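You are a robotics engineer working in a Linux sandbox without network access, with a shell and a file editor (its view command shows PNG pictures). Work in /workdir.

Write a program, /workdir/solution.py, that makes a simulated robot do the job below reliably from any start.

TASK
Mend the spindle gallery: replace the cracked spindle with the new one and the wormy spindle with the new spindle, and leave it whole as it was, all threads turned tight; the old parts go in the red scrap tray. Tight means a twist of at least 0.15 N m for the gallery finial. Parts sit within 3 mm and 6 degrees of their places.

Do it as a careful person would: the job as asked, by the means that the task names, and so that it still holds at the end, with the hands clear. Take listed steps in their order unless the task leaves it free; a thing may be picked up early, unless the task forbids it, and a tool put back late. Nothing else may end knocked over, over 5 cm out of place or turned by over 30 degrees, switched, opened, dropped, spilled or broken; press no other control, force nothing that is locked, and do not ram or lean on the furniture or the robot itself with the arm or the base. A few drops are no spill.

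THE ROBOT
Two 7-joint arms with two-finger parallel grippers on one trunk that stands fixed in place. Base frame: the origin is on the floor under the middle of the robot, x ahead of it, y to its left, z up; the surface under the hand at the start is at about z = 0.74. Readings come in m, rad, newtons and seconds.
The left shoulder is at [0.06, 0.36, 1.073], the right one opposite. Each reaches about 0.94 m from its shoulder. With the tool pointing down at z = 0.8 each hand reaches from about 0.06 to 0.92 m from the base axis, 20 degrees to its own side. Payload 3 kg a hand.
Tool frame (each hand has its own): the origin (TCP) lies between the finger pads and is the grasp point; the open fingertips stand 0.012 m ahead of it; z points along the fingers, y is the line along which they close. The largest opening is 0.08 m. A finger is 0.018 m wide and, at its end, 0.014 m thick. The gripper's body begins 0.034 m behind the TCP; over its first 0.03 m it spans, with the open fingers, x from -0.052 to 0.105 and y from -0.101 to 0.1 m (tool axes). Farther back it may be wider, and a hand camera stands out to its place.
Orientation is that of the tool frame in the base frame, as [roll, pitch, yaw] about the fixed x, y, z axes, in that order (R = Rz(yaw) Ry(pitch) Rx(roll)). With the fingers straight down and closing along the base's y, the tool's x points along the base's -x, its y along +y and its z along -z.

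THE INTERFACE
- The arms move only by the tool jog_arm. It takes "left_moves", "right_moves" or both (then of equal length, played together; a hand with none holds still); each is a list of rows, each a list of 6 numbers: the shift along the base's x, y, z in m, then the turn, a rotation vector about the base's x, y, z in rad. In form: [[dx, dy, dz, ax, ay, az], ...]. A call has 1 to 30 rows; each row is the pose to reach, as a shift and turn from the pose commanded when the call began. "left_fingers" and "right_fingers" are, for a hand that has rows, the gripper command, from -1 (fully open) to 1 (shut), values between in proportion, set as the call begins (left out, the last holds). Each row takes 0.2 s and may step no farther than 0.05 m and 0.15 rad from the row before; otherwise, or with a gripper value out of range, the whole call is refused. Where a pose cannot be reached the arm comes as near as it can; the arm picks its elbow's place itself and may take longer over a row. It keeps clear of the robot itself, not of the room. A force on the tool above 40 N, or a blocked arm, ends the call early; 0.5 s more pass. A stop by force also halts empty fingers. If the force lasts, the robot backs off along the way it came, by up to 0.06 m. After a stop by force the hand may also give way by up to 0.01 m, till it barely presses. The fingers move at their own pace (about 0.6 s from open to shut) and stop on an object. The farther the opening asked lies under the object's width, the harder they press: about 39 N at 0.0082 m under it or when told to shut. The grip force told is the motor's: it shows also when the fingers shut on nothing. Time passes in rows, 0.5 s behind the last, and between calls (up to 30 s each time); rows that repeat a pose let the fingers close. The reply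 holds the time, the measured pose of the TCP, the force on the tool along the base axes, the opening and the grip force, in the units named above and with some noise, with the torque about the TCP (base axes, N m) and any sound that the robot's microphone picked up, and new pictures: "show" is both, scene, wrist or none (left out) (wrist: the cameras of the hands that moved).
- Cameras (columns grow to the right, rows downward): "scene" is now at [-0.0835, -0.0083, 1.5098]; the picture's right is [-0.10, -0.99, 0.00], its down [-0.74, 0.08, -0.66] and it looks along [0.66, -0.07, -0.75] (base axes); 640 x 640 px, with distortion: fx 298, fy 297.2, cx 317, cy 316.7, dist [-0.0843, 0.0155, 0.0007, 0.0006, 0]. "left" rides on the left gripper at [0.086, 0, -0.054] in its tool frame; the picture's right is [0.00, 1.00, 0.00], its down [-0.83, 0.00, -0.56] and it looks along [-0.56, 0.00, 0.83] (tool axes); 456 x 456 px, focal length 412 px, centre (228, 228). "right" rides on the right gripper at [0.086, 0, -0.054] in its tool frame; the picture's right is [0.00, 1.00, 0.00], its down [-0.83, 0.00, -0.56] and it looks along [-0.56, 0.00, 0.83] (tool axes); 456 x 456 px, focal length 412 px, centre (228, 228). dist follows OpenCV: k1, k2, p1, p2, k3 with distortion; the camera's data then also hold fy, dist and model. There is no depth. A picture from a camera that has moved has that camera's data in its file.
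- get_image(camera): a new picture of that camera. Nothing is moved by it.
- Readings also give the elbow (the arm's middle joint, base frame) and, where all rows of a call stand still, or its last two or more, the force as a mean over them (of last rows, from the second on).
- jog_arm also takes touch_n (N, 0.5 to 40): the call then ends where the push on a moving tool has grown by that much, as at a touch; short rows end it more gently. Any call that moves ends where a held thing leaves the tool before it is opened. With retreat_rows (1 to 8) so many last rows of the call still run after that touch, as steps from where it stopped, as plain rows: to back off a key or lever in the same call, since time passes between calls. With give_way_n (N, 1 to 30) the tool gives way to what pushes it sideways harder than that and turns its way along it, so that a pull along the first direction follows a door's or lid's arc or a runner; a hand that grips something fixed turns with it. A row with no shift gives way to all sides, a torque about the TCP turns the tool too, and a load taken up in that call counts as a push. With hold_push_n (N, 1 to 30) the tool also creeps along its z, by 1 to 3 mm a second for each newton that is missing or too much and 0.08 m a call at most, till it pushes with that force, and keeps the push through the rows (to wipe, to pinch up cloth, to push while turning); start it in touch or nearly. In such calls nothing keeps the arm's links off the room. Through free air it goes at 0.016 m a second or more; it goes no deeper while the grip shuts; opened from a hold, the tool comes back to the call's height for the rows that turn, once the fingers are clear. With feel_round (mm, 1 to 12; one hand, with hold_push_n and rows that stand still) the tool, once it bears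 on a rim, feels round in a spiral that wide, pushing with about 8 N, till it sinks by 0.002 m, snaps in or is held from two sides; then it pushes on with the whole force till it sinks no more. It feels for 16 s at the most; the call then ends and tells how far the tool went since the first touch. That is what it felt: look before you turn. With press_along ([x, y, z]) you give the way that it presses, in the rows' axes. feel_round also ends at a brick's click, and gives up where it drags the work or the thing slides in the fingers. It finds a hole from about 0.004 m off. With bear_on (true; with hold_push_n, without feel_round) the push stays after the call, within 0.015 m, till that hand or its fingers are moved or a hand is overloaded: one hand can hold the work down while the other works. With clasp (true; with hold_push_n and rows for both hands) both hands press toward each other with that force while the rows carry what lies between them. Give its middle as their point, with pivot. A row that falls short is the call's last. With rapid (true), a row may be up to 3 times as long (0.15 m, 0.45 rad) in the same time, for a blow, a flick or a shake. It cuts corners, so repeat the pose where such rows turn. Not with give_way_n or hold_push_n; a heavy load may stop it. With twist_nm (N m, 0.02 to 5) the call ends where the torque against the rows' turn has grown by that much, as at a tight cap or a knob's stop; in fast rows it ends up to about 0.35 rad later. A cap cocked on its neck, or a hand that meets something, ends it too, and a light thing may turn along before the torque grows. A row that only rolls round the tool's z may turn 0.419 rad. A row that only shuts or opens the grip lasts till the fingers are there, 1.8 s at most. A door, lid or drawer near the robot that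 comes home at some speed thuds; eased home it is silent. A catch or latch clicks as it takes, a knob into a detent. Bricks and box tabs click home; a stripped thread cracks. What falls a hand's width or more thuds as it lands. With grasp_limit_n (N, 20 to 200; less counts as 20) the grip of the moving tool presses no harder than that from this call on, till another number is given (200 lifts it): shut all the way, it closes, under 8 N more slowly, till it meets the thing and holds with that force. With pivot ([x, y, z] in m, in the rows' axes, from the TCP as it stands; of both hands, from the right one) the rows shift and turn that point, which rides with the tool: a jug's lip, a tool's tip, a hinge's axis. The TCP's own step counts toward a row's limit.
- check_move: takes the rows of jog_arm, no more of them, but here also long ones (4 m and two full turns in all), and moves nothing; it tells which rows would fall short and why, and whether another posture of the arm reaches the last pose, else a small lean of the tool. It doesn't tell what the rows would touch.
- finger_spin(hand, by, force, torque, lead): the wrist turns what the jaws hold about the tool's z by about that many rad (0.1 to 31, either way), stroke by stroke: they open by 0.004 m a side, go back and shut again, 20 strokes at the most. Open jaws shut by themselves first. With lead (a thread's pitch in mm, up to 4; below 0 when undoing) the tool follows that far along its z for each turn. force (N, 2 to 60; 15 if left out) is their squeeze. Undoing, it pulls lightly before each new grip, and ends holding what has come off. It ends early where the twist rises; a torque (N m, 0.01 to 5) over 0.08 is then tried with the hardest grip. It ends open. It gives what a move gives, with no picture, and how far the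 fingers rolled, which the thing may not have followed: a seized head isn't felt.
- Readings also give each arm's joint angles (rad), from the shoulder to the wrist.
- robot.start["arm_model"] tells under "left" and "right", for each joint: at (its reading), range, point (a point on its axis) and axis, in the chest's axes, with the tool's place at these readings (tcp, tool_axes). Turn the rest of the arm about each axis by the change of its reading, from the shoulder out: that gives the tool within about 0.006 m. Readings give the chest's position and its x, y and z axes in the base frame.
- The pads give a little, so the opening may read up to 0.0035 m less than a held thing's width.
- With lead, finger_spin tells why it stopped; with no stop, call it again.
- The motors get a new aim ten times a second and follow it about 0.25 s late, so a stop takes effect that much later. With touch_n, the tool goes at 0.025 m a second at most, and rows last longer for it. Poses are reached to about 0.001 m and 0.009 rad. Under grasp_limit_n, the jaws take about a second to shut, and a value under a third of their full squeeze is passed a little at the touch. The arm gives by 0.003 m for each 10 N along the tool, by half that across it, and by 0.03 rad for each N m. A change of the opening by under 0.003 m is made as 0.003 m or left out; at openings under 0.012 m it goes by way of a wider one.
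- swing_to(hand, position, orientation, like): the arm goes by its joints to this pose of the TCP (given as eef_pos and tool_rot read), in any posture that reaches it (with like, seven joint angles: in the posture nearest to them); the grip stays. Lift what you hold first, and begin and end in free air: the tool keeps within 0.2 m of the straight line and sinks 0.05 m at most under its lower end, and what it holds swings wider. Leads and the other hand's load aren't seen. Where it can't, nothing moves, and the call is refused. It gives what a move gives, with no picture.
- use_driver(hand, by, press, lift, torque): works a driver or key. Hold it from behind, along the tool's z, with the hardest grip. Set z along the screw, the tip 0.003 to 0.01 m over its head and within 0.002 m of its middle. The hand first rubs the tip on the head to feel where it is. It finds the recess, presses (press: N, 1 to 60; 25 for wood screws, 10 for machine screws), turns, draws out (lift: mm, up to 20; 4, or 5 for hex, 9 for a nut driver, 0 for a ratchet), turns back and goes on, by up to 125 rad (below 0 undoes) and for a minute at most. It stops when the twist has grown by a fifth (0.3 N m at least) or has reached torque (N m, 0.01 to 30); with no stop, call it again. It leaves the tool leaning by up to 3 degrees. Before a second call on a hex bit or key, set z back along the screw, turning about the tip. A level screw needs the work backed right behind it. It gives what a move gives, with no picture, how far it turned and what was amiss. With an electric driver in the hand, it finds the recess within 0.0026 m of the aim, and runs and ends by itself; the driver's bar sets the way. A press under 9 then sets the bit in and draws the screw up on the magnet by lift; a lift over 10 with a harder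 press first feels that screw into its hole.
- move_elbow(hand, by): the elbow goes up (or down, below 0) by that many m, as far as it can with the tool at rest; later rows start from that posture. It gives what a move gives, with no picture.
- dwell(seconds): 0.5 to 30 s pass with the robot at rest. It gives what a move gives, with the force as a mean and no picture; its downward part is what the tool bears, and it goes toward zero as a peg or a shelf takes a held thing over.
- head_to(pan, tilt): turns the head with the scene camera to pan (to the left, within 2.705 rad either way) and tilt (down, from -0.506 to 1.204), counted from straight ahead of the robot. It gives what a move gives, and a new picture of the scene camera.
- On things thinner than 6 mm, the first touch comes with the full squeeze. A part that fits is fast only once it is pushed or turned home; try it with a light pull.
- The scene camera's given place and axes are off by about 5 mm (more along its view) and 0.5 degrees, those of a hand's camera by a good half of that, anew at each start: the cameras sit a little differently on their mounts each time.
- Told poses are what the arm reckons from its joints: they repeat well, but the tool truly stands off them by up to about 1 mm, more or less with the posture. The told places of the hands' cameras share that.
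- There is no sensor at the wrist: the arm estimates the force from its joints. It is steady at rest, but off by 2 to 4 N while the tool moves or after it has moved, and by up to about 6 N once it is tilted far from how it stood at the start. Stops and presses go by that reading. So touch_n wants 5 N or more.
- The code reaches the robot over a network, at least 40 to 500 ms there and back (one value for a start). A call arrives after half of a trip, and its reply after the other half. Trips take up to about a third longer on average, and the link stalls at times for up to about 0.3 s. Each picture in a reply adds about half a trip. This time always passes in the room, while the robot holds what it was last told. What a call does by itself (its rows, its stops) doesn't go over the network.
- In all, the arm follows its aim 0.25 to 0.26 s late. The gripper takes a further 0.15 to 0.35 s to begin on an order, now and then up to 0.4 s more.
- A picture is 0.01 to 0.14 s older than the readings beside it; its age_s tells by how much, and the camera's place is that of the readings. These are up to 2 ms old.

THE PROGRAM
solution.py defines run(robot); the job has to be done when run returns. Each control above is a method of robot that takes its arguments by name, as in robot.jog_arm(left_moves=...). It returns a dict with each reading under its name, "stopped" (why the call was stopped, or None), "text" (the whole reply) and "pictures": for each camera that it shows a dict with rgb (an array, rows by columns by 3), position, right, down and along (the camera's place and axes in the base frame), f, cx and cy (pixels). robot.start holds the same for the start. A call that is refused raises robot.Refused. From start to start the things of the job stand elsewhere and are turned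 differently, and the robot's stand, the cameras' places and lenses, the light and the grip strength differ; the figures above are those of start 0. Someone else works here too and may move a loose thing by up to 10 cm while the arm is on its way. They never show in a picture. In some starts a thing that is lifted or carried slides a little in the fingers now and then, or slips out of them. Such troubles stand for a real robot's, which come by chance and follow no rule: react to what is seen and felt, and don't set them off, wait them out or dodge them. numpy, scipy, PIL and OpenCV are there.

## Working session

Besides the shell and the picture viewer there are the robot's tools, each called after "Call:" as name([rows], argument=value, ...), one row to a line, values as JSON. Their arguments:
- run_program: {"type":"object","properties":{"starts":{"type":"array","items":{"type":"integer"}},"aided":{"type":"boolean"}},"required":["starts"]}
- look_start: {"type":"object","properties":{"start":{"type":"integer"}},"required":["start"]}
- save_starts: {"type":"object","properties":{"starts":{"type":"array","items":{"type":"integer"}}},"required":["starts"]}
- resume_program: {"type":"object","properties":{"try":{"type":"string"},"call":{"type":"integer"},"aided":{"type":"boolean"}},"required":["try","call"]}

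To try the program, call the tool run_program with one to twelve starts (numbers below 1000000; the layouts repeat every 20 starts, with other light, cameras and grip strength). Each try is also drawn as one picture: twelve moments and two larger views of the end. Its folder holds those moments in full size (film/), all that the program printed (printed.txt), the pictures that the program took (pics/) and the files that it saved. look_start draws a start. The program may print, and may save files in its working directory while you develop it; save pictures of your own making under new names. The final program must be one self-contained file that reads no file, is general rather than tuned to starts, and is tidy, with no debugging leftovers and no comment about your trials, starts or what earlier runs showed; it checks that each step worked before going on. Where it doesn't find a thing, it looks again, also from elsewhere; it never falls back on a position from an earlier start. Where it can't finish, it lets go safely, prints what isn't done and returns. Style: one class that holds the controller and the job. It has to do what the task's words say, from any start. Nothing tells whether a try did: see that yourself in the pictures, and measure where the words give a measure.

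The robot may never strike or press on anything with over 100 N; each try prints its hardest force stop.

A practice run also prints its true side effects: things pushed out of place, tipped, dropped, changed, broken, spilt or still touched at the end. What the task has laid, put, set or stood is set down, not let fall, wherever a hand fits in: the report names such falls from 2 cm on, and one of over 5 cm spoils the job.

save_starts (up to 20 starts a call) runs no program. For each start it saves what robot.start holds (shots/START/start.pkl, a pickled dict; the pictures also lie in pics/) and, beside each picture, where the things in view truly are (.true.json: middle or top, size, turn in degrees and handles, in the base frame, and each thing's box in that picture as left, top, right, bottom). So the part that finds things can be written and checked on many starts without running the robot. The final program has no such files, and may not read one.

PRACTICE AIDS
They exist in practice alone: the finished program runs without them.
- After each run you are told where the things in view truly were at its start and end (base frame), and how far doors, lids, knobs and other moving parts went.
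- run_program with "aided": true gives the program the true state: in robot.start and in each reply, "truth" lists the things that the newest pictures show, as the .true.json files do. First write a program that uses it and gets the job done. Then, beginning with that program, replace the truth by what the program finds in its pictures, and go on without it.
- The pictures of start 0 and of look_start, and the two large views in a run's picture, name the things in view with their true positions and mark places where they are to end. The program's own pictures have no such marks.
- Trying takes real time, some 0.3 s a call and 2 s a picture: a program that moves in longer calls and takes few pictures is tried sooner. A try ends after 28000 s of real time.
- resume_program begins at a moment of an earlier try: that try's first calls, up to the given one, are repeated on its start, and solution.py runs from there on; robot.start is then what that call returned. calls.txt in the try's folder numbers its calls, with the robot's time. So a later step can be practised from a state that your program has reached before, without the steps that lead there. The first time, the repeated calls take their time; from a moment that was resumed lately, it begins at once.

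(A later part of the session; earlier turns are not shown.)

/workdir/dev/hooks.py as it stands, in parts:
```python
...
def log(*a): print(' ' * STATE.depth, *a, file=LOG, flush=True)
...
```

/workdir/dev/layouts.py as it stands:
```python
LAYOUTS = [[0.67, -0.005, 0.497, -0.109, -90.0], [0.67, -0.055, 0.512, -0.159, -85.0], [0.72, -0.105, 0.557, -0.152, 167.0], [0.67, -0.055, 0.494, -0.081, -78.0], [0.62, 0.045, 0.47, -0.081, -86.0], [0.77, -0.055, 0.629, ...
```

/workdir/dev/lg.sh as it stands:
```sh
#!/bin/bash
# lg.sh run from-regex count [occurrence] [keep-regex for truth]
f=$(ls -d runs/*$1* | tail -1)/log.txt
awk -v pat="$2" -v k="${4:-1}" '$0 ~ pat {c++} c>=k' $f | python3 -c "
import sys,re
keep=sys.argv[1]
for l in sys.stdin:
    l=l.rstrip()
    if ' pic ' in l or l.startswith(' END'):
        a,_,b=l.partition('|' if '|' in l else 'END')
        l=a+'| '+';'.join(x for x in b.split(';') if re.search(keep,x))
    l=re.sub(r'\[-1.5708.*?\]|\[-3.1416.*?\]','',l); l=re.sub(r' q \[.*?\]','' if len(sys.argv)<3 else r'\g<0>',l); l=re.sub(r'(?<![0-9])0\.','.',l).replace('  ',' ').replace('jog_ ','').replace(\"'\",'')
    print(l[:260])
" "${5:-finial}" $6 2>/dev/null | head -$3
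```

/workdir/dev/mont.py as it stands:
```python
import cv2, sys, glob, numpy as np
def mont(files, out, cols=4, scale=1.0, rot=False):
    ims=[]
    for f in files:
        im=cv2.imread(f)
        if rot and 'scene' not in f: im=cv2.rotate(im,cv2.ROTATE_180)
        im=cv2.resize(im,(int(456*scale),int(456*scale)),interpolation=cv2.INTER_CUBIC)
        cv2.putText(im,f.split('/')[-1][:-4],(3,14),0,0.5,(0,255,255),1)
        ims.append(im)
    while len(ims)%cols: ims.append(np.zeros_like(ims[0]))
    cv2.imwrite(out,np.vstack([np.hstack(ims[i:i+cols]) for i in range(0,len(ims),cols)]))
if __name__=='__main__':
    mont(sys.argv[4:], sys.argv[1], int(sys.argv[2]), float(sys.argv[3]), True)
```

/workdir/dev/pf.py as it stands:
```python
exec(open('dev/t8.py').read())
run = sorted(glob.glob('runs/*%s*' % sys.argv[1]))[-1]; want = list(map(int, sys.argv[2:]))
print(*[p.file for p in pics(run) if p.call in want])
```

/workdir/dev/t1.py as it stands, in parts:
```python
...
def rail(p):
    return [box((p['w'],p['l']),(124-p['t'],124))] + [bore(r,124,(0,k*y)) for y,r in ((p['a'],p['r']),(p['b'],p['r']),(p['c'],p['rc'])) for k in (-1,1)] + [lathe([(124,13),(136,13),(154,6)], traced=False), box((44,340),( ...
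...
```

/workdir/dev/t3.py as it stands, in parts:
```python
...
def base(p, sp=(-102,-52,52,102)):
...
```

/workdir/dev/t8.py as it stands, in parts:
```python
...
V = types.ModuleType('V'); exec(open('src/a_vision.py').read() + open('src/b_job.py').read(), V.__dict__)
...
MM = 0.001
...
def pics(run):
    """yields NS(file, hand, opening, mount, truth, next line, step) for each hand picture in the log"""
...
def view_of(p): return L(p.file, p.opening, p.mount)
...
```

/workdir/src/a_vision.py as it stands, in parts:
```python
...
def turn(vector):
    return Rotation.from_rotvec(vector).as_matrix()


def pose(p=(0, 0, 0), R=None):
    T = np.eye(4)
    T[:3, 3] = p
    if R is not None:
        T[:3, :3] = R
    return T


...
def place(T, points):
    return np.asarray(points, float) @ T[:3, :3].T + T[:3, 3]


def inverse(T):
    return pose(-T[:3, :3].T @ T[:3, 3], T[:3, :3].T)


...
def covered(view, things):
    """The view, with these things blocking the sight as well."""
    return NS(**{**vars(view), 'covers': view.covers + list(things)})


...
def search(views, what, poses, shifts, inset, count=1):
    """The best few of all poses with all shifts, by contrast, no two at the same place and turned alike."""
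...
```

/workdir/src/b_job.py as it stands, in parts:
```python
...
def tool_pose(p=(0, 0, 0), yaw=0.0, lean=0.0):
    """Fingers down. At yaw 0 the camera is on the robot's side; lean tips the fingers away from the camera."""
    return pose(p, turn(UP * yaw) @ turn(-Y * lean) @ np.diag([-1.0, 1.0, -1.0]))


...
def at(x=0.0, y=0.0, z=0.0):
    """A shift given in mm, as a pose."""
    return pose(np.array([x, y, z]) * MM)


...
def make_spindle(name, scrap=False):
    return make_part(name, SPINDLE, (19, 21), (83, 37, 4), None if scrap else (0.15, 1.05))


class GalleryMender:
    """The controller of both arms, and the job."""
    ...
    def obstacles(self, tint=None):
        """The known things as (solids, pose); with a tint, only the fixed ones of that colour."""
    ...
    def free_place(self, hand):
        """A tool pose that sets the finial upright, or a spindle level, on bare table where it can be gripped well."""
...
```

Call:
run_program(starts=[60,61,63,64,67,68,69,70], aided=true)

```text
start 60: the program ran to its end; ended at 1794 s after 898 calls; force stops 0; side effects: none; picture: runs/020_start60/film.png
truly, at the start (base frame, m): spindle middle [0.515, 0.185, 0.808], turned -90.0 degrees; spindle middle [0.67, 0.047, 0.818], turned -90.0 degrees; spindle middle [0.515, 0.125, 0.808], turned -90.0 degrees; spindle middle [0.67, -0.107, 0.818], turned -90.0 degrees; top rail middle [0.67, -0.005, 0.869], turned -90.0 degrees; gallery finial middle [0.67, -0.005, 0.891], turned -90.0 degrees; cracked spindle middle [0.67, 0.097, 0.818], turned -90.0 degrees; wormy spindle middle [0.67, -0.057, 0.818], turned -90.0 degrees; scrap tray top [0.497, -0.109, 0.744], turned -90.0 degrees; red tape gun middle [0.614, 0.434, 0.769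], turned 10.0 degrees; spindle gallery leaflet middle [0.837, -0.047, 0.873], turned -93.0 degrees; red scrap tray middle [0.497, -0.109, 0.757], turned -90.0 degrees; gallery base middle [0.67, -0.005, 0.817], turned -90.0 degrees
truly, at the end (base frame, m): spindle middle [0.671, -0.057, 0.818], turned -79.0 degrees; spindle middle [0.67, 0.047, 0.818], turned -90.0 degrees; spindle middle [0.671, 0.097, 0.818], turned -90.0 degrees; spindle middle [0.67, -0.106, 0.818], turned -91.0 degrees; top rail middle [0.67, -0.005, 0.869], turned -90.0 degrees; gallery finial middle [0.519, 0.33, 0.755], turned -147.0 degrees; cracked spindle middle [0.501, -0.093, 0.754], turned -151.0 degrees; wormy spindle middle [0.471, -0.133, 0.754], turned -166.0 degrees; scrap tray top [0.497, -0.109, 0.744], turned -90.0 degrees; red tape gun middle [0.614, 0.434, 0.769], turned 10.0 degrees; brown carton right bottom flap middle [0.492, 0.655, 0.745], turned to -0.0 degrees (shut 90.0, open 0.0); brown carton back bottom flap middle [0.488, 0.685, 0.751], turned to 0.0 degrees (shut 90.0, open 0.0)
truly, parts that move: brown carton right bottom flap turns from 90 (shut) to 0 (open) degrees: -0 at the start, -0 to -0 on the way, -0 at the end; brown carton back bottom flap turns from 90 (shut) to 0 (open) degrees: 0 at the start, 0 to 0 on the way, 0 at the end; brown carton back wall turns from 90 (shut) to 0 (open) degrees: 178 at the start, 178 to 178 on the way, 178 at the end
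plan {'refit_finial': 0.09, 'refit_rail': 0.1, 'remove_rail': 0.37}
Setback: the top rail slipped out of the right hand.
Setback: the top rail slipped out of the right hand.
Setback: the finial slipped out of the right hand.
Setback: the finial is no longer where it was seen.
Setback: the finial is not to be found.
Setback: the finial is not to be found.
Setback: the finial is not to be found.
Setback: the finial is not to be found.
Giving up: too many setbacks in one step.
Not done: the finial is not tight.

start 61: the program ran to its end; ended at 906 s after 371 calls; force stops 0; side effects: none; picture: runs/020_start61/film.png
truly, at the start (base frame, m): spindle middle [0.515, 0.135, 0.808], turned -90.0 degrees; spindle middle [0.67, -0.003, 0.818], turned -90.0 degrees; spindle middle [0.515, 0.075, 0.808], turned -90.0 degrees; spindle middle [0.67, -0.157, 0.818], turned -90.0 degrees; top rail middle [0.67, -0.055, 0.869], turned -90.0 degrees; gallery finial middle [0.67, -0.055, 0.891], turned -90.0 degrees; cracked spindle middle [0.67, 0.047, 0.818], turned -90.0 degrees; wormy spindle middle [0.67, -0.107, 0.818], turned -90.0 degrees; scrap tray top [0.512, -0.159, 0.744], turned -85.0 degrees; red tape gun middle [0.614, 0.384, 0.769], turned 10.0 degrees; red scrap tray middle [0.512, -0.159, 0.757], turned -85.0 degrees; gallery base middle [0.67, -0.055, 0.817], turned -90.0 degrees
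truly, at the end (base frame, m): spindle middle [0.579, 0.038, 0.75], turned 5.0 degrees; spindle middle [0.67, -0.004, 0.818], turned -90.0 degrees; spindle middle [0.669, 0.046, 0.818], turned -90.0 degrees; spindle middle [0.669, -0.158, 0.818], turned -90.0 degrees; top rail middle [0.669, -0.605, 0.747], turned -90.0 degrees; gallery finial middle [0.49, -0.016, 0.755], turned -90.0 degrees; cracked spindle middle [0.49, -0.131, 0.754], turned -21.0 degrees; wormy spindle middle [0.514, -0.182, 0.754], turned 155.0 degrees; scrap tray top [0.512, -0.159, 0.744], turned -85.0 degrees; red tape gun middle [0.614, 0.384, 0.769], turned 10.0 degrees; brown carton right bottom flap middle [0.493, 0.605, 0.745], turned to -0.0 degrees (shut 90.0, open 0.0); brown carton back bottom flap middle [0.489, 0.635, 0.751], turned to 0.0 degrees (shut 90.0, open 0.0); red scrap tray middle [0.512, -0.159, 0.757], turned -85.0 degrees; brown carton back wall middle [0.58, 0.635, 0.751], turned to 178.0 degrees (shut 90.0, open 0.0)
truly, parts that move: brown carton right bottom flap turns from 90 (shut) to 0 (open) degrees: -0 at the start, -0 to -0 on the way, -0 at the end; brown carton back bottom flap turns from 90 (shut) to 0 (open) degrees: 0 at the start, 0 to 0 on the way, 0 at the end; brown carton right wall turns from 90 (shut) to 0 (open) degrees: 2 at the start, 2 to 2 on the way, 2 at the end; brown carton back wall turns from 90 (shut) to 0 (open) degrees: 178 at the start, 178 to 178 on the way, 178 at the end
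plan {'fit_spindle-52': 0.09, 'refit_finial': 0.24, 'remove_finial': 0.2}
Setback: the finial slipped out of the right hand.
Setback: the new spindle slipped out of the left hand.
Setback: there is no getting at the new spindle where it lies.
Setback: there is no getting at the new spindle where it lies.
Setback: there is no getting at the new spindle where it lies.
Setback: the new spindle had to be dragged into the open.
Setback: the new spindle had to be dragged into the open.
Giving up: too many setbacks in one step.
Not done: the wormy spindle is not replaced; the finial is not tight; the top rail is not back on.

start 63: the program ran to its end; ended at 740 s after 343 calls; force stops 0; side effects: none; picture: runs/020_start63/film.png
truly, at the start (base frame, m): spindle middle [0.515, 0.135, 0.808], turned -90.0 degrees; spindle middle [0.67, -0.003, 0.818], turned -90.0 degrees; spindle middle [0.515, 0.075, 0.808], turned -90.0 degrees; spindle middle [0.67, -0.157, 0.818], turned -90.0 degrees; top rail middle [0.67, -0.055, 0.869], turned -90.0 degrees; gallery finial middle [0.67, -0.055, 0.891], turned -90.0 degrees; cracked spindle middle [0.67, 0.047, 0.818], turned -90.0 degrees; wormy spindle middle [0.67, -0.107, 0.818], turned -90.0 degrees; scrap tray top [0.495, -0.081, 0.744], turned -78.0 degrees; red tape gun middle [0.614, 0.384, 0.769], turned 10.0 degrees; spindle gallery leaflet middle [0.863, -0.001, 0.873], turned -97.0 degrees; gallery base middle [0.67, -0.055, 0.817], turned -90.0 degrees; red scrap tray middle [0.495, -0.081, 0.757], turned -78.0 degrees
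truly, at the end (base frame, m): spindle middle [0.515, 0.135, 0.808], turned -90.0 degrees; spindle middle [0.669, -0.003, 0.818], turned -90.0 degrees; spindle middle [0.67, 0.047, 0.818], turned -91.0 degrees; spindle middle [0.67, -0.157, 0.818], turned -90.0 degrees; top rail middle [0.669, -0.603, 0.747], turned -90.0 degrees; gallery finial middle [0.55, -0.236, 0.755], turned 135.0 degrees; cracked spindle middle [0.495, -0.08, 0.754], turned -141.0 degrees; wormy spindle middle [0.583, 0.193, 0.75], turned -180.0 degrees; scrap tray top [0.493, -0.08, 0.744], turned -78.0 degrees; red tape gun middle [0.614, 0.384, 0.769], turned 10.0 degrees; brown carton right bottom flap middle [0.492, 0.605, 0.745], turned to -0.0 degrees (shut 90.0, open 0.0); brown carton back bottom flap middle [0.488, 0.635, 0.751], turned to 0.0 degrees (shut 90.0, open 0.0); brown carton right wall middle [0.58, 0.605, 0.745], turned to 2.0 degrees (shut 90.0, open 0.0); brown carton back wall middle [0.58, 0.635, 0.751], turned to 178.0 degrees (shut 90.0, open 0.0)
truly, parts that move: brown carton right bottom flap turns from 90 (shut) to 0 (open) degrees: -0 at the start, -0 to -0 on the way, -0 at the end; brown carton back bottom flap turns from 90 (shut) to 0 (open) degrees: 0 at the start, 0 to 0 on the way, 0 at the end; brown carton right wall turns from 90 (shut) to 0 (open) degrees: 2 at the start, 2 to 2 on the way, 2 at the end; brown carton back wall turns from 90 (shut) to 0 (open) degrees: 178 at the start, 178 to 178 on the way, 178 at the end
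plan {'scrap_spindle102': 0.06, 'scrap_spindle-52': 0.08, 'fit_spindle102': 0.23}
Setback: the cracked spindle slipped out of the left hand.
Setback: the wormy spindle slipped out of the left hand.
Setback: the tray is no longer where it was seen.
Setback: the tray is no longer where it was seen.
Setback: the tray is no longer where it was seen.
Setback: the tray is no longer where it was seen.
Setback: the tray is no longer where it was seen.
Giving up: too many setbacks in one step.
Not done: the wormy spindle is not in the tray; the wormy spindle is not replaced; the finial is not tight; the top rail is not back on.

start 64: the program ran to its end; ended at 1152 s after 470 calls; force stops 0; side effects: none; picture: runs/020_start64/film.png
truly, at the start (base frame, m): spindle middle [0.465, 0.235, 0.808], turned -90.0 degrees; spindle middle [0.62, 0.097, 0.818], turned -90.0 degrees; spindle middle [0.465, 0.175, 0.808], turned -90.0 degrees; spindle middle [0.62, -0.057, 0.818], turned -90.0 degrees; top rail middle [0.62, 0.045, 0.869], turned -90.0 degrees; gallery finial middle [0.62, 0.045, 0.891], turned -90.0 degrees; cracked spindle middle [0.62, 0.147, 0.818], turned -90.0 degrees; wormy spindle middle [0.62, -0.007, 0.818], turned -90.0 degrees; scrap tray top [0.47, -0.081, 0.744], turned -86.0 degrees; red scrap tray middle [0.47, -0.081, 0.757], turned -86.0 degrees; gallery base middle [0.62, 0.045, 0.817], turned -90.0 degrees; red tape gun middle [0.564, 0.484, 0.769], turned 10.0 degrees
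truly, at the end (base frame, m): spindle middle [0.62, -0.007, 0.818], turned -117.0 degrees; spindle middle [0.619, 0.097, 0.818], turned -90.0 degrees; spindle middle [0.62, 0.147, 0.818], turned -90.0 degrees; spindle middle [0.62, -0.057, 0.818], turned -90.0 degrees; top rail middle [0.538, -0.048, 0.758], turned -85.0 degrees; gallery finial middle [0.481, 0.067, 0.755], turned -117.0 degrees; cracked spindle middle [0.452, -0.11, 0.754], turned -146.0 degrees; wormy spindle middle [0.457, -0.06, 0.754], turned 49.0 degrees; scrap tray top [0.458, -0.082, 0.744], turned -85.0 degrees; red tape gun middle [0.564, 0.484, 0.769], turned 10.0 degrees
truly, parts that move: brown carton right bottom flap turns from 90 (shut) to 0 (open) degrees: -0 at the start, -0 to -0 on the way, -0 at the end; brown carton right wall turns from 90 (shut) to 0 (open) degrees: 2 at the start, 2 to 2 on the way, 2 at the end; brown carton back bottom flap turns from 90 (shut) to 0 (open) degrees: 0 at the start, 0 to 0 on the way, 0 at the end; brown carton back wall turns from 90 (shut) to 0 (open) degrees: 178 at the start, 178 to 178 on the way, 178 at the end
plan {'remove_rail': 0.45, 'fit_spindle-52': 0.12, 'refit_rail': 0.55}
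Setback: the top rail slipped out of the right hand.
Setback: the new spindle slipped out of the left hand.
Setback: the top rail slipped out of the right hand.
Setback: the top rail had to be dragged into the open.
Setback: the top rail had to be dragged into the open.
Setback: there is no getting at the top rail where it lies.
Setback: there is no getting at the top rail where it lies.
Setback: there is no getting at the top rail where it lies.
Giving up: too many setbacks in one step.
Not done: the finial is not tight; the top rail is not back on.

start 67: the program ran to its end; ended at 955 s after 418 calls; force stops 0; side effects: gallery spindle0 is still touched; picture: runs/020_start67/film.png
truly, at the start (base frame, m): spindle middle [0.515, 0.135, 0.808], turned -90.0 degrees; spindle middle [0.67, -0.003, 0.818], turned -90.0 degrees; spindle middle [0.515, 0.075, 0.808], turned -90.0 degrees; spindle middle [0.67, -0.157, 0.818], turned -90.0 degrees; top rail middle [0.67, -0.055, 0.869], turned -90.0 degrees; gallery finial middle [0.67, -0.055, 0.891], turned -90.0 degrees; cracked spindle middle [0.67, 0.047, 0.818], turned -90.0 degrees; wormy spindle middle [0.67, -0.107, 0.818], turned -90.0 degrees; scrap tray top [0.506, -0.134, 0.744], turned -103.0 degrees; red scrap tray middle [0.506, -0.134, 0.757], turned -103.0 degrees; gallery base middle [0.67, -0.055, 0.817], turned -90.0 degrees; red tape gun middle [0.614, 0.384, 0.769], turned 10.0 degrees
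truly, at the end (base frame, m): spindle middle [0.67, 0.214, 0.9], turned 138.0 degrees; spindle middle [0.669, -0.004, 0.818], turned -90.0 degrees; spindle middle [0.67, 0.046, 0.818], turned -89.0 degrees; spindle middle [0.669, -0.157, 0.818], turned -90.0 degrees; top rail middle [0.667, -0.608, 0.747], turned -90.0 degrees; gallery finial middle [0.471, 0.005, 0.755], turned -137.0 degrees; cracked spindle middle [0.501, -0.124, 0.754], turned -42.0 degrees; wormy spindle middle [0.525, -0.162, 0.754], turned 153.0 degrees; scrap tray top [0.506, -0.134, 0.744], turned -103.0 degrees; red tape gun middle [0.614, 0.384, 0.769], turned 10.0 degrees; gallery base middle [0.669, -0.055, 0.817], turned -90.0 degrees; spindle gallery leaflet middle [0.911, -0.044, 0.873], turned -71.0 degrees; red scrap tray middle [0.506, -0.134, 0.757], turned -103.0 degrees
truly, parts that move: brown carton right bottom flap turns from 90 (shut) to 0 (open) degrees: -0 at the start, -0 to -0 on the way, -0 at the end; brown carton back bottom flap turns from 90 (shut) to 0 (open) degrees: 0 at the start, 0 to 0 on the way, 0 at the end; brown carton back wall turns from 90 (shut) to 0 (open) degrees: 178 at the start, 178 to 178 on the way, 178 at the end; brown carton back top flap turns from 90 (shut) to 0 (open) degrees: 0 at the start, 0 to 0 on the way, 0 at the end
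plan {'fit_spindle102': 0.22, 'refit_rail': 0.66, 'fit_spindle-52': 0.02}
Setback: the scrap tray is not to be found.
Setback: the scrap tray is not to be found.
Setback: the new spindle slipped out of the left hand.
Setback: there is no free place for the new spindle.
Setback: there is no free place for the new spindle.
Setback: there is no free place for the new spindle.
Setback: there is no free place for the new spindle.
Setback: there is no free place for the new spindle.
Giving up: too many setbacks in one step.
The left hand stays where it is: there is no free place for the new spindle.
Not done: the wormy spindle is not replaced; the finial is not tight; the top rail is not back on.

start 68: the program ran to its end; ended at 721 s after 270 calls; force stops 1, the hardest at 40 N; side effects: gallery spindle2 is still touched; picture: runs/020_start68/film.png
truly, at the start (base frame, m): spindle middle [0.465, 0.135, 0.808], turned -90.0 degrees; spindle middle [0.62, -0.003, 0.818], turned -90.0 degrees; spindle middle [0.465, 0.075, 0.808], turned -90.0 degrees; spindle middle [0.62, -0.157, 0.818], turned -90.0 degrees; top rail middle [0.62, -0.055, 0.869], turned -90.0 degrees; gallery finial middle [0.62, -0.055, 0.891], turned -90.0 degrees; cracked spindle middle [0.62, 0.047, 0.818], turned -90.0 degrees; wormy spindle middle [0.62, -0.107, 0.818], turned -90.0 degrees; scrap tray top [0.451, -0.178, 0.744], turned -84.0 degrees; gallery base middle [0.62, -0.055, 0.817], turned -90.0 degrees; red tape gun middle [0.564, 0.384, 0.769], turned 10.0 degrees; red scrap tray middle [0.451, -0.178, 0.757], turned -84.0 degrees
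truly, at the end (base frame, m): spindle middle [0.465, 0.135, 0.808], turned -90.0 degrees; spindle middle [0.62, -0.004, 0.818], turned -90.0 degrees; spindle middle [0.518, -0.033, 0.87], turned -117.0 degrees; spindle middle [0.621, -0.158, 0.818], turned -90.0 degrees; top rail middle [0.619, -0.605, 0.747], turned -90.0 degrees; gallery finial middle [0.479, -0.037, 0.755], turned -162.0 degrees; cracked spindle middle [0.466, -0.172, 0.754], turned -21.0 degrees; wormy spindle middle [0.62, -0.108, 0.818], turned -90.0 degrees; scrap tray top [0.451, -0.178, 0.744], turned -84.0 degrees; gallery base middle [0.62, -0.056, 0.817], turned -90.0 degrees; red scrap tray middle [0.451, -0.178, 0.757], turned -84.0 degrees; spindle gallery leaflet middle [0.869, -0.079, 0.873], turned -86.0 degrees
truly, parts that move: brown carton right bottom flap turns from 90 (shut) to 0 (open) degrees: -0 at the start, -0 to -0 on the way, -0 at the end; brown carton back bottom flap turns from 90 (shut) to 0 (open) degrees: 0 at the start, 0 to 0 on the way, 0 at the end; brown carton back wall turns from 90 (shut) to 0 (open) degrees: 178 at the start, 178 to 178 on the way, 178 at the end
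plan {'fit_spindle102': 0.08, 'scrap_spindle102': 0.15, 'scrap_spindle-52': 0.2}
Setback: the cracked spindle slipped out of the left hand.
Setback: the new spindle slipped out of the left hand.
Setback: the new spindle slipped out of the left hand.
Setback: there is no free place for the new spindle.
Setback: there is no free place for the new spindle.
Setback: there is no free place for the new spindle.
Setback: there is no free place for the new spindle.
Giving up: too many setbacks in one step.
The left hand stays where it is: there is no free place for the new spindle.
Not done: the cracked spindle is not replaced; the wormy spindle is not in the tray; the wormy spindle is not replaced; the finial is not tight; the top rail is not back on.

start 69: the program ran to its end; ended at 1712 s after 594 calls; force stops 0; side effects: gallery rail was dropped, not set down; gallery finial was dropped, not set down; picture: runs/020_start69/film.png
truly, at the start (base frame, m): spindle middle [0.565, 0.135, 0.808], turned -90.0 degrees; spindle middle [0.72, -0.003, 0.818], turned -90.0 degrees; spindle middle [0.565, 0.075, 0.808], turned -90.0 degrees; spindle middle [0.72, -0.157, 0.818], turned -90.0 degrees; top rail middle [0.72, -0.055, 0.869], turned -90.0 degrees; gallery finial middle [0.72, -0.055, 0.891], turned -90.0 degrees; cracked spindle middle [0.72, 0.047, 0.818], turned -90.0 degrees; wormy spindle middle [0.72, -0.107, 0.818], turned -90.0 degrees; scrap tray top [0.579, -0.225, 0.744], turned -79.0 degrees; red scrap tray middle [0.579, -0.225, 0.757], turned -79.0 degrees; red tape gun middle [0.664, 0.384, 0.769], turned 10.0 degrees; gallery base middle [0.72, -0.055, 0.817], turned -90.0 degrees
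truly, at the end (base frame, m): spindle middle [0.72, -0.107, 0.818], turned -90.0 degrees; spindle middle [0.72, -0.003, 0.818], turned -90.0 degrees; spindle middle [0.72, 0.048, 0.818], turned -90.0 degrees; spindle middle [0.72, -0.157, 0.818], turned -90.0 degrees; top rail middle [0.72, -0.055, 0.869], turned -90.0 degrees; gallery finial middle [0.72, -0.055, 0.891], turned 177.0 degrees; cracked spindle middle [0.554, -0.187, 0.754], turned -48.0 degrees; wormy spindle middle [0.592, -0.246, 0.754], turned -66.0 degrees; scrap tray top [0.578, -0.227, 0.744], turned -78.0 degrees; brown carton right bottom flap middle [0.543, 0.605, 0.745], turned to -0.0 degrees (shut 90.0, open 0.0); red tape gun middle [0.664, 0.384, 0.769], turned 10.0 degrees; red scrap tray middle [0.578, -0.227, 0.757], turned -78.0 degrees; brown carton back bottom flap middle [0.539, 0.635, 0.751], turned to 0.0 degrees (shut 90.0, open 0.0)
truly, parts that move: brown carton right bottom flap turns from 90 (shut) to 0 (open) degrees: -0 at the start, -0 to -0 on the way, -0 at the end; brown carton back bottom flap turns from 90 (shut) to 0 (open) degrees: 0 at the start, 0 to 0 on the way, 0 at the end
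plan {'remove_finial': 0.06, 'refit_finial': 0.18, 'remove_rail': 0.55}
Setback: the finial slipped out of the right hand.
Setback: the top rail slipped out of the right hand.
Setback: the finial slipped out of the right hand.
Setback: the finial is no longer where it was seen.
Setback: the finial is not to be seen on its stud.
Setback: the finial is not to be seen on its stud.
Setback: the finial is not to be seen on its stud.
The gallery is mended.

start 70: the program ran to its end; ended at 1183 s after 505 calls; force stops 0; side effects: none; picture: runs/020_start70/film.png
truly, at the start (base frame, m): spindle middle [0.465, 0.185, 0.808], turned -90.0 degrees; spindle middle [0.62, 0.047, 0.818], turned -90.0 degrees; spindle middle [0.465, 0.125, 0.808], turned -90.0 degrees; spindle middle [0.62, -0.107, 0.818], turned -90.0 degrees; top rail middle [0.62, -0.005, 0.869], turned -90.0 degrees; gallery finial middle [0.62, -0.005, 0.891], turned -90.0 degrees; cracked spindle middle [0.62, 0.097, 0.818], turned -90.0 degrees; wormy spindle middle [0.62, -0.057, 0.818], turned -90.0 degrees; scrap tray top [0.456, -0.154, 0.744], turned -75.0 degrees; red tape gun middle [0.564, 0.434, 0.769], turned 10.0 degrees; gallery base middle [0.62, -0.005, 0.817], turned -90.0 degrees; red scrap tray middle [0.456, -0.154, 0.757], turned -75.0 degrees; spindle gallery leaflet middle [0.911, 0.11, 0.873], turned -89.0 degrees
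truly, at the end (base frame, m): spindle middle [0.62, -0.057, 0.818], turned -90.0 degrees; spindle middle [0.62, 0.046, 0.818], turned -90.0 degrees; spindle middle [0.621, 0.096, 0.818], turned 47.0 degrees; spindle middle [0.619, -0.108, 0.818], turned -91.0 degrees; top rail middle [0.62, -0.006, 0.869], turned -90.0 degrees; gallery finial middle [0.62, -0.006, 0.891], turned -141.0 degrees; cracked spindle middle [0.446, -0.161, 0.754], turned -180.0 degrees; wormy spindle middle [0.485, -0.148, 0.754], turned -180.0 degrees; scrap tray top [0.456, -0.154, 0.744], turned -75.0 degrees; red tape gun middle [0.564, 0.434, 0.769], turned 10.0 degrees; brown carton right bottom flap middle [0.443, 0.655, 0.745], turned to -0.0 degrees (shut 90.0, open 0.0); red scrap tray middle [0.456, -0.154, 0.757], turned -75.0 degrees; brown carton back bottom flap middle [0.439, 0.685, 0.751], turned to 0.0 degrees (shut 90.0, open 0.0); brown carton right wall middle [0.53, 0.655, 0.745], turned to 2.0 degrees (shut 90.0, open 0.0)
truly, parts that move: brown carton right bottom flap turns from 90 (shut) to 0 (open) degrees: -0 at the start, -0 to -0 on the way, -0 at the end; brown carton back bottom flap turns from 90 (shut) to 0 (open) degrees: 0 at the start, 0 to 0 on the way, 0 at the end; brown carton right wall turns from 90 (shut) to 0 (open) degrees: 2 at the start, 2 to 2 on the way, 2 at the end
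plan {'remove_finial': 0.06, 'fit_spindle102': 0.11, 'refit_rail': 0.39}
Setback: the finial slipped out of the right hand.
Setback: the new spindle slipped out of the left hand.
Setback: the top rail slipped out of the right hand.
The gallery is mended.
```

```bash
cd /workdir && dev/lg.sh 020_start69 '> refit_finial' 2000 1 'finial' | grep -B9 'XX centre' | grep 'fing \|pic\|fit\|XX' | cut -c1-200 | head -16; echo ---- 67; dev/lg.sh 020_start67 'XX seek' 1 1 >/dev/null; grep -B200 -m1 'XX seek' runs/020_start67/log.txt | grep -A100 '> scrap_spindle' | grep '< locate\|pic\|> [a-z]' | sed 's/|.*red scrap/| /' | cut -c1-130 | head -12; echo ---- 63; dev/lg.sh 020_start63 'XX lay_in_tray the tray' 90 1 'wormy|tray' | grep -v 'fit \|> ' | cut -c1-200 | tail -n +2 | grep -B8 -m1 XX
```

```text
  #495 1310.9s fing r n0 {by: 31, force: 15, torque: .3, lead: 1.0} -> [.7185, -.0554, .8897] [-3.141, .0, 2.841] F [.8, 1.4, .7] Tz -.1 o .0384 .0 !! fingers rolled: 5.009 strokes: 4 stopped: the twi
   #496 pic right | finial [.719, -.056, .891] y-180 t0
   fit gold <[ .718 -.0543 .8759] h.3 t.1> s.38 c.17
   fit gold <[ .718 -.0543 .8772] h.3 t.1> s.40 c.22
   fit gold <[ .718 -.0543 .879 ] h.3 t.0> s.31 c.25
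   fit gold <[ .718 -.0542 .8815] h.3 t.0> s.23 c.17
  XX centre_on_finial the finial is not to be seen on its stud
  #525 1481.5s fing r n0 {by: 31, force: 15, torque: .3, lead: 1.0} -> [.7193, -.0549, .8919] [-3.142, -.002, -2.969] F [.3, 2.3, 1.1] Tz -.06 o .039 .0 !! fingers rolled: 9.983 strokes: 6 stopped: th
   #526 pic right | finial [.72, -.055, .891] y178 t0
   fit gold <[ .7182 -.054  .8764] h.3 t.1> s.31 c.25
   fit gold <[ .7181 -.0543 .877 ] h.3 t.1> s.33 c.45
   fit gold <[ .7181 -.054  .8797] h.3 t.0> s.27 c.36
   fit gold <[ .7181 -.0541 .8825] h.3 t.0> s.39 c.22
  XX centre_on_finial the finial is not to be seen on its stud
  #548 1596.9s fing r n0 {by: 31, force: 15, torque: .3, lead: 1.0} -> [.7197, -.0557, .8894] [3.141, .009, 2.779] F [1.2, .7, .9] Tz .0 o .0396 .0 !! fingers rolled: 14.94 strokes: 7 stopped: the twi
   #549 pic right | finial [.72, -.056, .891] y178 t0
---- 67
---- 63
    #296 pic left | wormy sp [.411, -.08, 1.033] y-57 t55; red scrap tray [.494, -.081, .757] y-78 t0
  < seek <[ .4945 -.0801 .7399] h12.0 t.0>
   #297 pic left | wormy sp [.411, -.08, 1.033] y-57 t55; red scrap tray [.494, -.081, .757] y-78 t0
  < tray_pose <[ .4899 -.1068 .753 ] h132.0 t153.5>
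   #301 pic left | wormy sp [.487, -.102, .777] y-138 t90; red scrap tray [.494, -.081, .757] y-78 t0
  XX lay_in_tray the tray is no longer where it was seen
```

```bash
cd /workdir && grep -n 'XX seek' runs/020_start67/log.txt | head -2; dev/lg.sh 020_start67 '> refit_nothing|> scrap_spindle' 60 2 'red scrap' | grep '< locate\|pic\|> [a-z]\|!!' | cut -c1-200 | head -12; for s in 67 68; do grep -B60 -m1 'XX free_place' runs/020_start$s/log.txt | grep '< find\|< plan\|> grasp' | cut -c1-150; done; grep -B3 '40 N (the' runs/020_start68/log.txt | head -4 | cut -c1-200
```

```text
139:    XX seek the scrap tray is not to be found
200:    XX seek the scrap tray is not to be found
 > scrap_spindle wormy spindle -52
  > seek_tray left
  > seek left scrap tray red <[ .5054 -.1343 .7411] h-12.1 t.0> 
    #278 pic left | red scrap tray [.506, -.134, .757] y-103 t0
   < locate <[ .5051 -.1343 .7411] h-12.0 t.0> s.53 c.70
  > draw_spindle wormy spindle <[ .668 -.108  .7736] h.1 t.0> <[ .568 -.0925 .7996] h.1 t.0> (.7, .6)
  > park left
  > stance [2] [2]
   #285 pic left | red scrap tray [.506, -.134, .757] y-103 t0
  < locate <[ .6681 -.1079 .7734] h.1 t.2> s.88 c.76
  > grasp left wormy spindle <[.  .  .083] h180.0 t139.9>
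  > lay_in_tray
    < find <[0.6994 0.246  0.7515] h46.5 t91.1>
     < plan <[0.6432 0.1862 0.7558] h46.8 t171.4> cost 0.93 lean 1.74 open 0.032 [-0.0059  0.      0.082 ]
     > grasp left new spindle <[-0.0054  0.0002  0.0819] h0.6 t80.1>
     > grasp left new spindle <[-0.0083  0.0006  0.0818] h0.4 t80.6>
    < find <[ 0.4811 -0.0089  0.7534] h149.6 t91.5>
     < plan <[ 0.5518 -0.0507  0.7572] h164.6 t171.4> cost 1.98 lean 1.75 open 0.038 [-0.0059  0.      0.0819]
     > grasp left new spindle <[-0.0063  0.0001  0.0819] h-0.2 t79.8>
    XX free_place there is no free place for the new spindle
  > lay_aside right
     #264 709.7s jog_ r n1  -> [0.6193, -0.6058, 0.7901] [3.139, -0.003, -1.571] F [-2.5, 0.8, -2.2] Tz -0.08 o 0.0338 26.9 q [0.2, 0.7, -0.6, 1.9, 0.6, 0.7, -2.4]
     #265 712.2s jog_ r n6 {'touch_n': 6} -> [0.6193, -0.6053, 0.7523] [3.141, 0.002, -1.572] F [0.9, 0.7, 1.1] Tz -0.18 o 0.0338 26.4 q [0.1, 0.8, -0.5, 1.9, 0.7, 0.6, -2.4] !! stops so far: 1, the h
```

```bash
cd /workdir && sed -n 60,139p runs/020_start67/log.txt | grep '< locate\|> [a-z]\|< mount\|pic' | sed 's/|.*red scrap/| /' | cut -c1-130 | tail -22 | head -9; grep -m1 -B4 'hardest at 40' runs/020_start68/log.txt | cut -c1-330 | sed 's/ q \[[^]]*\]//; s/ Tz [^ ]*//'; n=$(sed -n 60,139p runs/020_start67/log.txt | grep -A8 '> seek right' | grep -m1 -o '#[0-9]* pic' | tr -dc 0-9); python3 dev/mont.py /tmp/a.png 2 0.8 $(python3 dev/pf.py 020_start67 $n $((n+2)))
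```

```text
  < mount [-0.0002  0.0005 -0.0039 -0.0035  0.0008  0.0013] <[ 0.671  -0.0536  0.7527] h0.1 t0.0>
     fit gold <[ 0.6709 -0.0537  0.8772] h0.1 t0.0> s0.79 c0.56
  > seek_tray right
   > seek right scrap tray red <[ 0.5111 -0.1376  0.74  ] h-11.8 t0.0> [-1.5708 -1.309  -1.0472 -0.7854 -0.5236 -0.2618  0.      0
      #60 pic right |  tray [0.506, -0.134, 0.757] y-103 t0; base [0.67, -0.055, 0.817] y-90 t0
    < locate <[ 0.5069 -0.1328  0.7407] h-12.6 t0.0> s0.38 c0.74
      #62 pic right |  tray [0.506, -0.134, 0.757] y-103 t0
    < locate <[ 0.4957 -0.1308  0.7407] h-12.2 t0.0> s0.45 c0.32
      #64 pic right |  tray [0.506, -0.134, 0.757] y-103 t0; base [0.67, -0.055, 0.817] y-90 t0
   > free_place left
    XX free_place there is no free place for the new spindle
  > lay_aside right
     #264 709.7s jog_ r n1  -> [0.6193, -0.6058, 0.7901] [3.139, -0.003, -1.571] F [-2.5, 0.8, -2.2] o 0.0338 26.9
     #265 712.2s jog_ r n6 {'touch_n': 6} -> [0.6193, -0.6053, 0.7523] [3.141, 0.002, -1.572] F [0.9, 0.7, 1.1] o 0.0338 26.4 !! stops so far: 1, the hardest at 40 N stopped in row 6 (right hand): the force on the tool passed its limit at 40 N (the readings are from after the stop
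```

View /tmp/a.png

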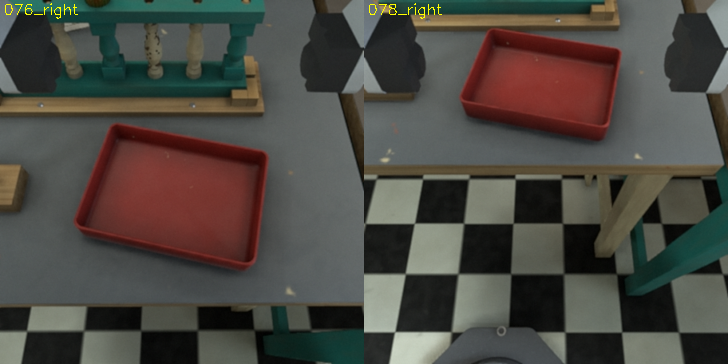

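```bash
cd /workdir && cat > dev/st.py <<'EOF'
"""rebuilds the job's state from a log, up to the first line that matches"""
exec(open('dev/t8.py').read())
import pickle, itertools
START = pickle.load(open('shots/0/start.pkl', 'rb'))
def P(txt):
    m = re.search(r'<\[(.*?)\] h(\S+) t(\S+?)>', txt); return np.array(m[1].split(), float), np.radians(float(m[2])), np.radians(float(m[3]))
def level(txt): p, h, t = P(txt); return V.pose(p, V.turn(V.UP * h))
def state(run, pat, k=1):
    run = sorted(glob.glob('runs/*%s*' % run))[-1]; lines = open(run + '/log.txt').read().split('\n')
    end = [i for i, l in enumerate(lines) if re.search(pat, l)][k - 1]; lines = lines[:end + 1]
    j = V.GalleryMender(V.NS(start=START, check_move=None)); j.holder, j.fitter = 'right', 'left'; j.can_visit = lambda *a: True
    j.rail.shaft = V.pose(R=np.array([-V.UP, -V.X, V.Y]).T); what = None; j.last = {}
    for l in lines:
        s = l.strip()
        if s.startswith('< mount'): j.base = level(s); j.table = j.base[2, 3] - 0.012
        if s.startswith('> seek ') : what = 'tray' if 'scrap' in s else 'stand'
        if s.startswith('< seek <'): setattr(j, what, level(s))
        if s.startswith('> grasp'):
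            if 'finial' in s: j.finial.home = False; j.finial.T = None
            if 'rail' in s: j.rail.home = False
        if s.startswith('> draw_spindle'):
            p = P(s)[0]
            if 'new' in s: j.stocked.remove(min(j.stocked, key=lambda y: np.linalg.norm(V.place(j.stand, [0, y * MM, 0.024]) - p)))
            else: j.filled.remove(102 if 'cracked' in s else -52)
        if s.startswith('> insert_spindle'): slot = int(s.split()[-1])
        if s.startswith('> release left') and 'slot' in dir() and slot and slot not in j.filled: j.filled.append(slot); slot = None
        m = re.search(r'finial (\[.*?\]) y\S+ t0', s)
        if m and ' pic ' in s and not j.finial.home and eval(m[1])[2] < 0.76: j.finial.T = V.pose(np.array(eval(m[1])) - [0, 0, 0.015])
        m = re.search(r'#(\d+)', s)
        if m: call = int(m[1])
        if s.startswith('< look_round'): upto = call
        if s.startswith('< find'): j.found = P(s)
    ps = [p for p in pics(run) if p.call <= upto][-4:]
    j.table_views = [V.covered(view_of(p), j.obstacles()) for p in ps]; j.files = [p.file for p in ps]; j.truth = ps[-1].truth
    return j
def spindle_pose(p, h, t, near):
    return V.pose(p, V.turn(V.UP * h) @ V.turn(V.Y * t))
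EOF
cat > dev/t14.py <<'EOF'
exec(open('dev/st.py').read())
import collections
for run in ('020_start67', '020_start68'):
    j = state(run, 'XX free_place'); part = V.make_spindle('new'); j.load['left'] = part
    part.grip = V.tool_pose([0, 0, 0.083], 0, 1.75) @ V.at(z=-6); part.width = 0.019
    C = collections.Counter()
    def count(name):
        f = getattr(j, name)
        def g(*a, **k): r = f(*a, **k); C[name, bool(r)] += 1; return r
        setattr(j, name, g)
    count('has_room'); count('is_bare')
    try: print(j.free_place('left')[:3, 3])
    except RuntimeError as e: print(run, e)
    print(dict(C), [(V.place(V.inverse(j.base), T[:3, 3]) * 1e3).round() for T in (j.tray, j.stand, j.finial.T)], j.files)
EOF
python3 dev/t14.py
```

```text
Traceback (most recent call last):
  File "/workdir/dev/t14.py", line 4, in <module>
    j = state(run, 'XX free_place'); part = V.make_spindle('new'); j.load['left'] = part
  File "<string>", line 28, in state
  File "<string>", line 1
    [0.669, -0.056, 0.908] y39 t1; cracked sp [0.669, 0.046, 0.818]
                           ^^^
SyntaxError: invalid syntax
```

```bash
cd /workdir && sed -i "s/finial (\\\\\[.\*?\\\\\]) y/finial (\\\\[[^]]*\\\\]) y/" dev/st.py && grep -n "finial (" dev/st.py && python3 dev/t14.py
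```

```text
27:        m = re.search(r'finial (\[[^]]*\]) y\S+ t0', s)
[0.571      0.206      0.75850392]
{('has_room', False): 203, ('has_room', True): 44, ('is_bare', True): 1} [array([-166.,  -80.,  -12.]), array([-158.,  159.,  -12.]), array([-200.,   59.,  -13.])] ['runs/020_start67/pics/422_left.png', 'runs/020_start67/pics/424_left.png', 'runs/020_start67/pics/426_left.png', 'runs/020_start67/pics/429_left.png']
020_start68 there is no free place for the new
{('has_room', False): 396, ('has_room', True): 95} [array([-168., -120.,  -12.]), array([-155.,  162.,  -12.]), array([-140.,   19.,  -12.])] ['runs/020_start68/pics/275_left.png', 'runs/020_start68/pics/277_left.png', 'runs/020_start68/pics/279_left.png', 'runs/020_start68/pics/281_left.png']
```

```bash
cd /workdir && dev/lg.sh 020_start60 'DROP finial' 700 1 'finial' | grep 'DROP\|XX\|> look_round\|< find\|< plan\|pic.*finial\|heard' | awk '{k=$0; sub(/.*pic/,"",k); if(k!=p)print; p=k}' | cut -c1-130 | head -24; echo; dev/lg.sh 020_start61 'DROP new' 900 1 'xx' | grep '< find\|< plan\|XX' | cut -c1-130 | head -8;  dev/lg.sh 020_start64 'DROP top' 900 2 'xx' | grep '< find\|< plan\|XX' | cut -c1-130 | head -8
```

```text
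  DROP finial <[.5291 .0365 .79 ] h90.0 t.1>
  XX start_finial the finial slipped out of the right hand
  > look_round right [.5296 .0344 .7403]
    #397 pic right | finial [.56, .049, .751] y-69 t115
  < find <[.5482 .0434 .7577] h-149.9 t117.4>
   #405 pic right | finial [.56, .049, .751] y-69 t115
  > pick_up right finial
   < plan <[.5519 .0457 .7554] h-148.6 t180.0> cost 2.08 lean 2.05 open .037 [.  .  .005]
    #411 pic right | finial [.56, .049, .751] y-69 t115
   > look_round right [.5074 .041 .7403]
    #430 pic right | finial [.525, .034, .753] y-149 t90
  < find <[.5164 .0477 .7532] h124.7 t91.0>
  > pick_up right finial
   < plan <[.5193 .0431 .7561] h-58.2 t171.4> cost 1.57 lean -1.44 open .037 [.003 .   .0054]
    #442 pic right | finial [.525, .034, .753] y-149 t90
   > look_round right [.4688 .2582 .7403]
    #465 pic right | finial [.467, .26, .755] y-142 t0
   > look_round right [.2688 .2582 .7403]
    #476 pic right | finial [.467, .26, .755] y-142 t0
   > look_round right [.4688 .0582 .7403]
    #487 pic right | finial [.467, .26, .755] y-142 t0
  < find <[.4664 .2618 .7403] h.0 t.0>
  > pick_up right finial
   < plan <[.4664 .2618 .7543] h-75.0 t180.0> cost .18 lean -.00 open .037 [.  .  .014]

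  XX insert_spindle the new spindle slipped out of the left hand
  < find <[.6086 .07  .7541] h93.1 t91.3>
    XX plan_drag there is no getting at the new spindle where it lies
  < find <[.6087 .0708 .7538] h96.4 t91.2>
    XX plan_drag there is no getting at the new spindle where it lies
  < find <[.6091 .0704 .7537] h93.8 t91.2>
    XX plan_drag there is no getting at the new spindle where it lies
  < find <[.6085 .071 .7542] h93.8 t91.5>
  XX lower_rail the top rail slipped out of the right hand
  < find <[ .5502 -.0472 .7571] h-177.1 t89.2>
   < plan_drag [2]
   XX pick_up the top rail had to be dragged into the open
  < find <[ .5414 -.0478 .7585] h-175.8 t65.6>
   < plan_drag [2]
   XX pick_up the top rail had to be dragged into the open
  < find <[ .5387 -.0479 .7586] h-175.2 t59.5>
```

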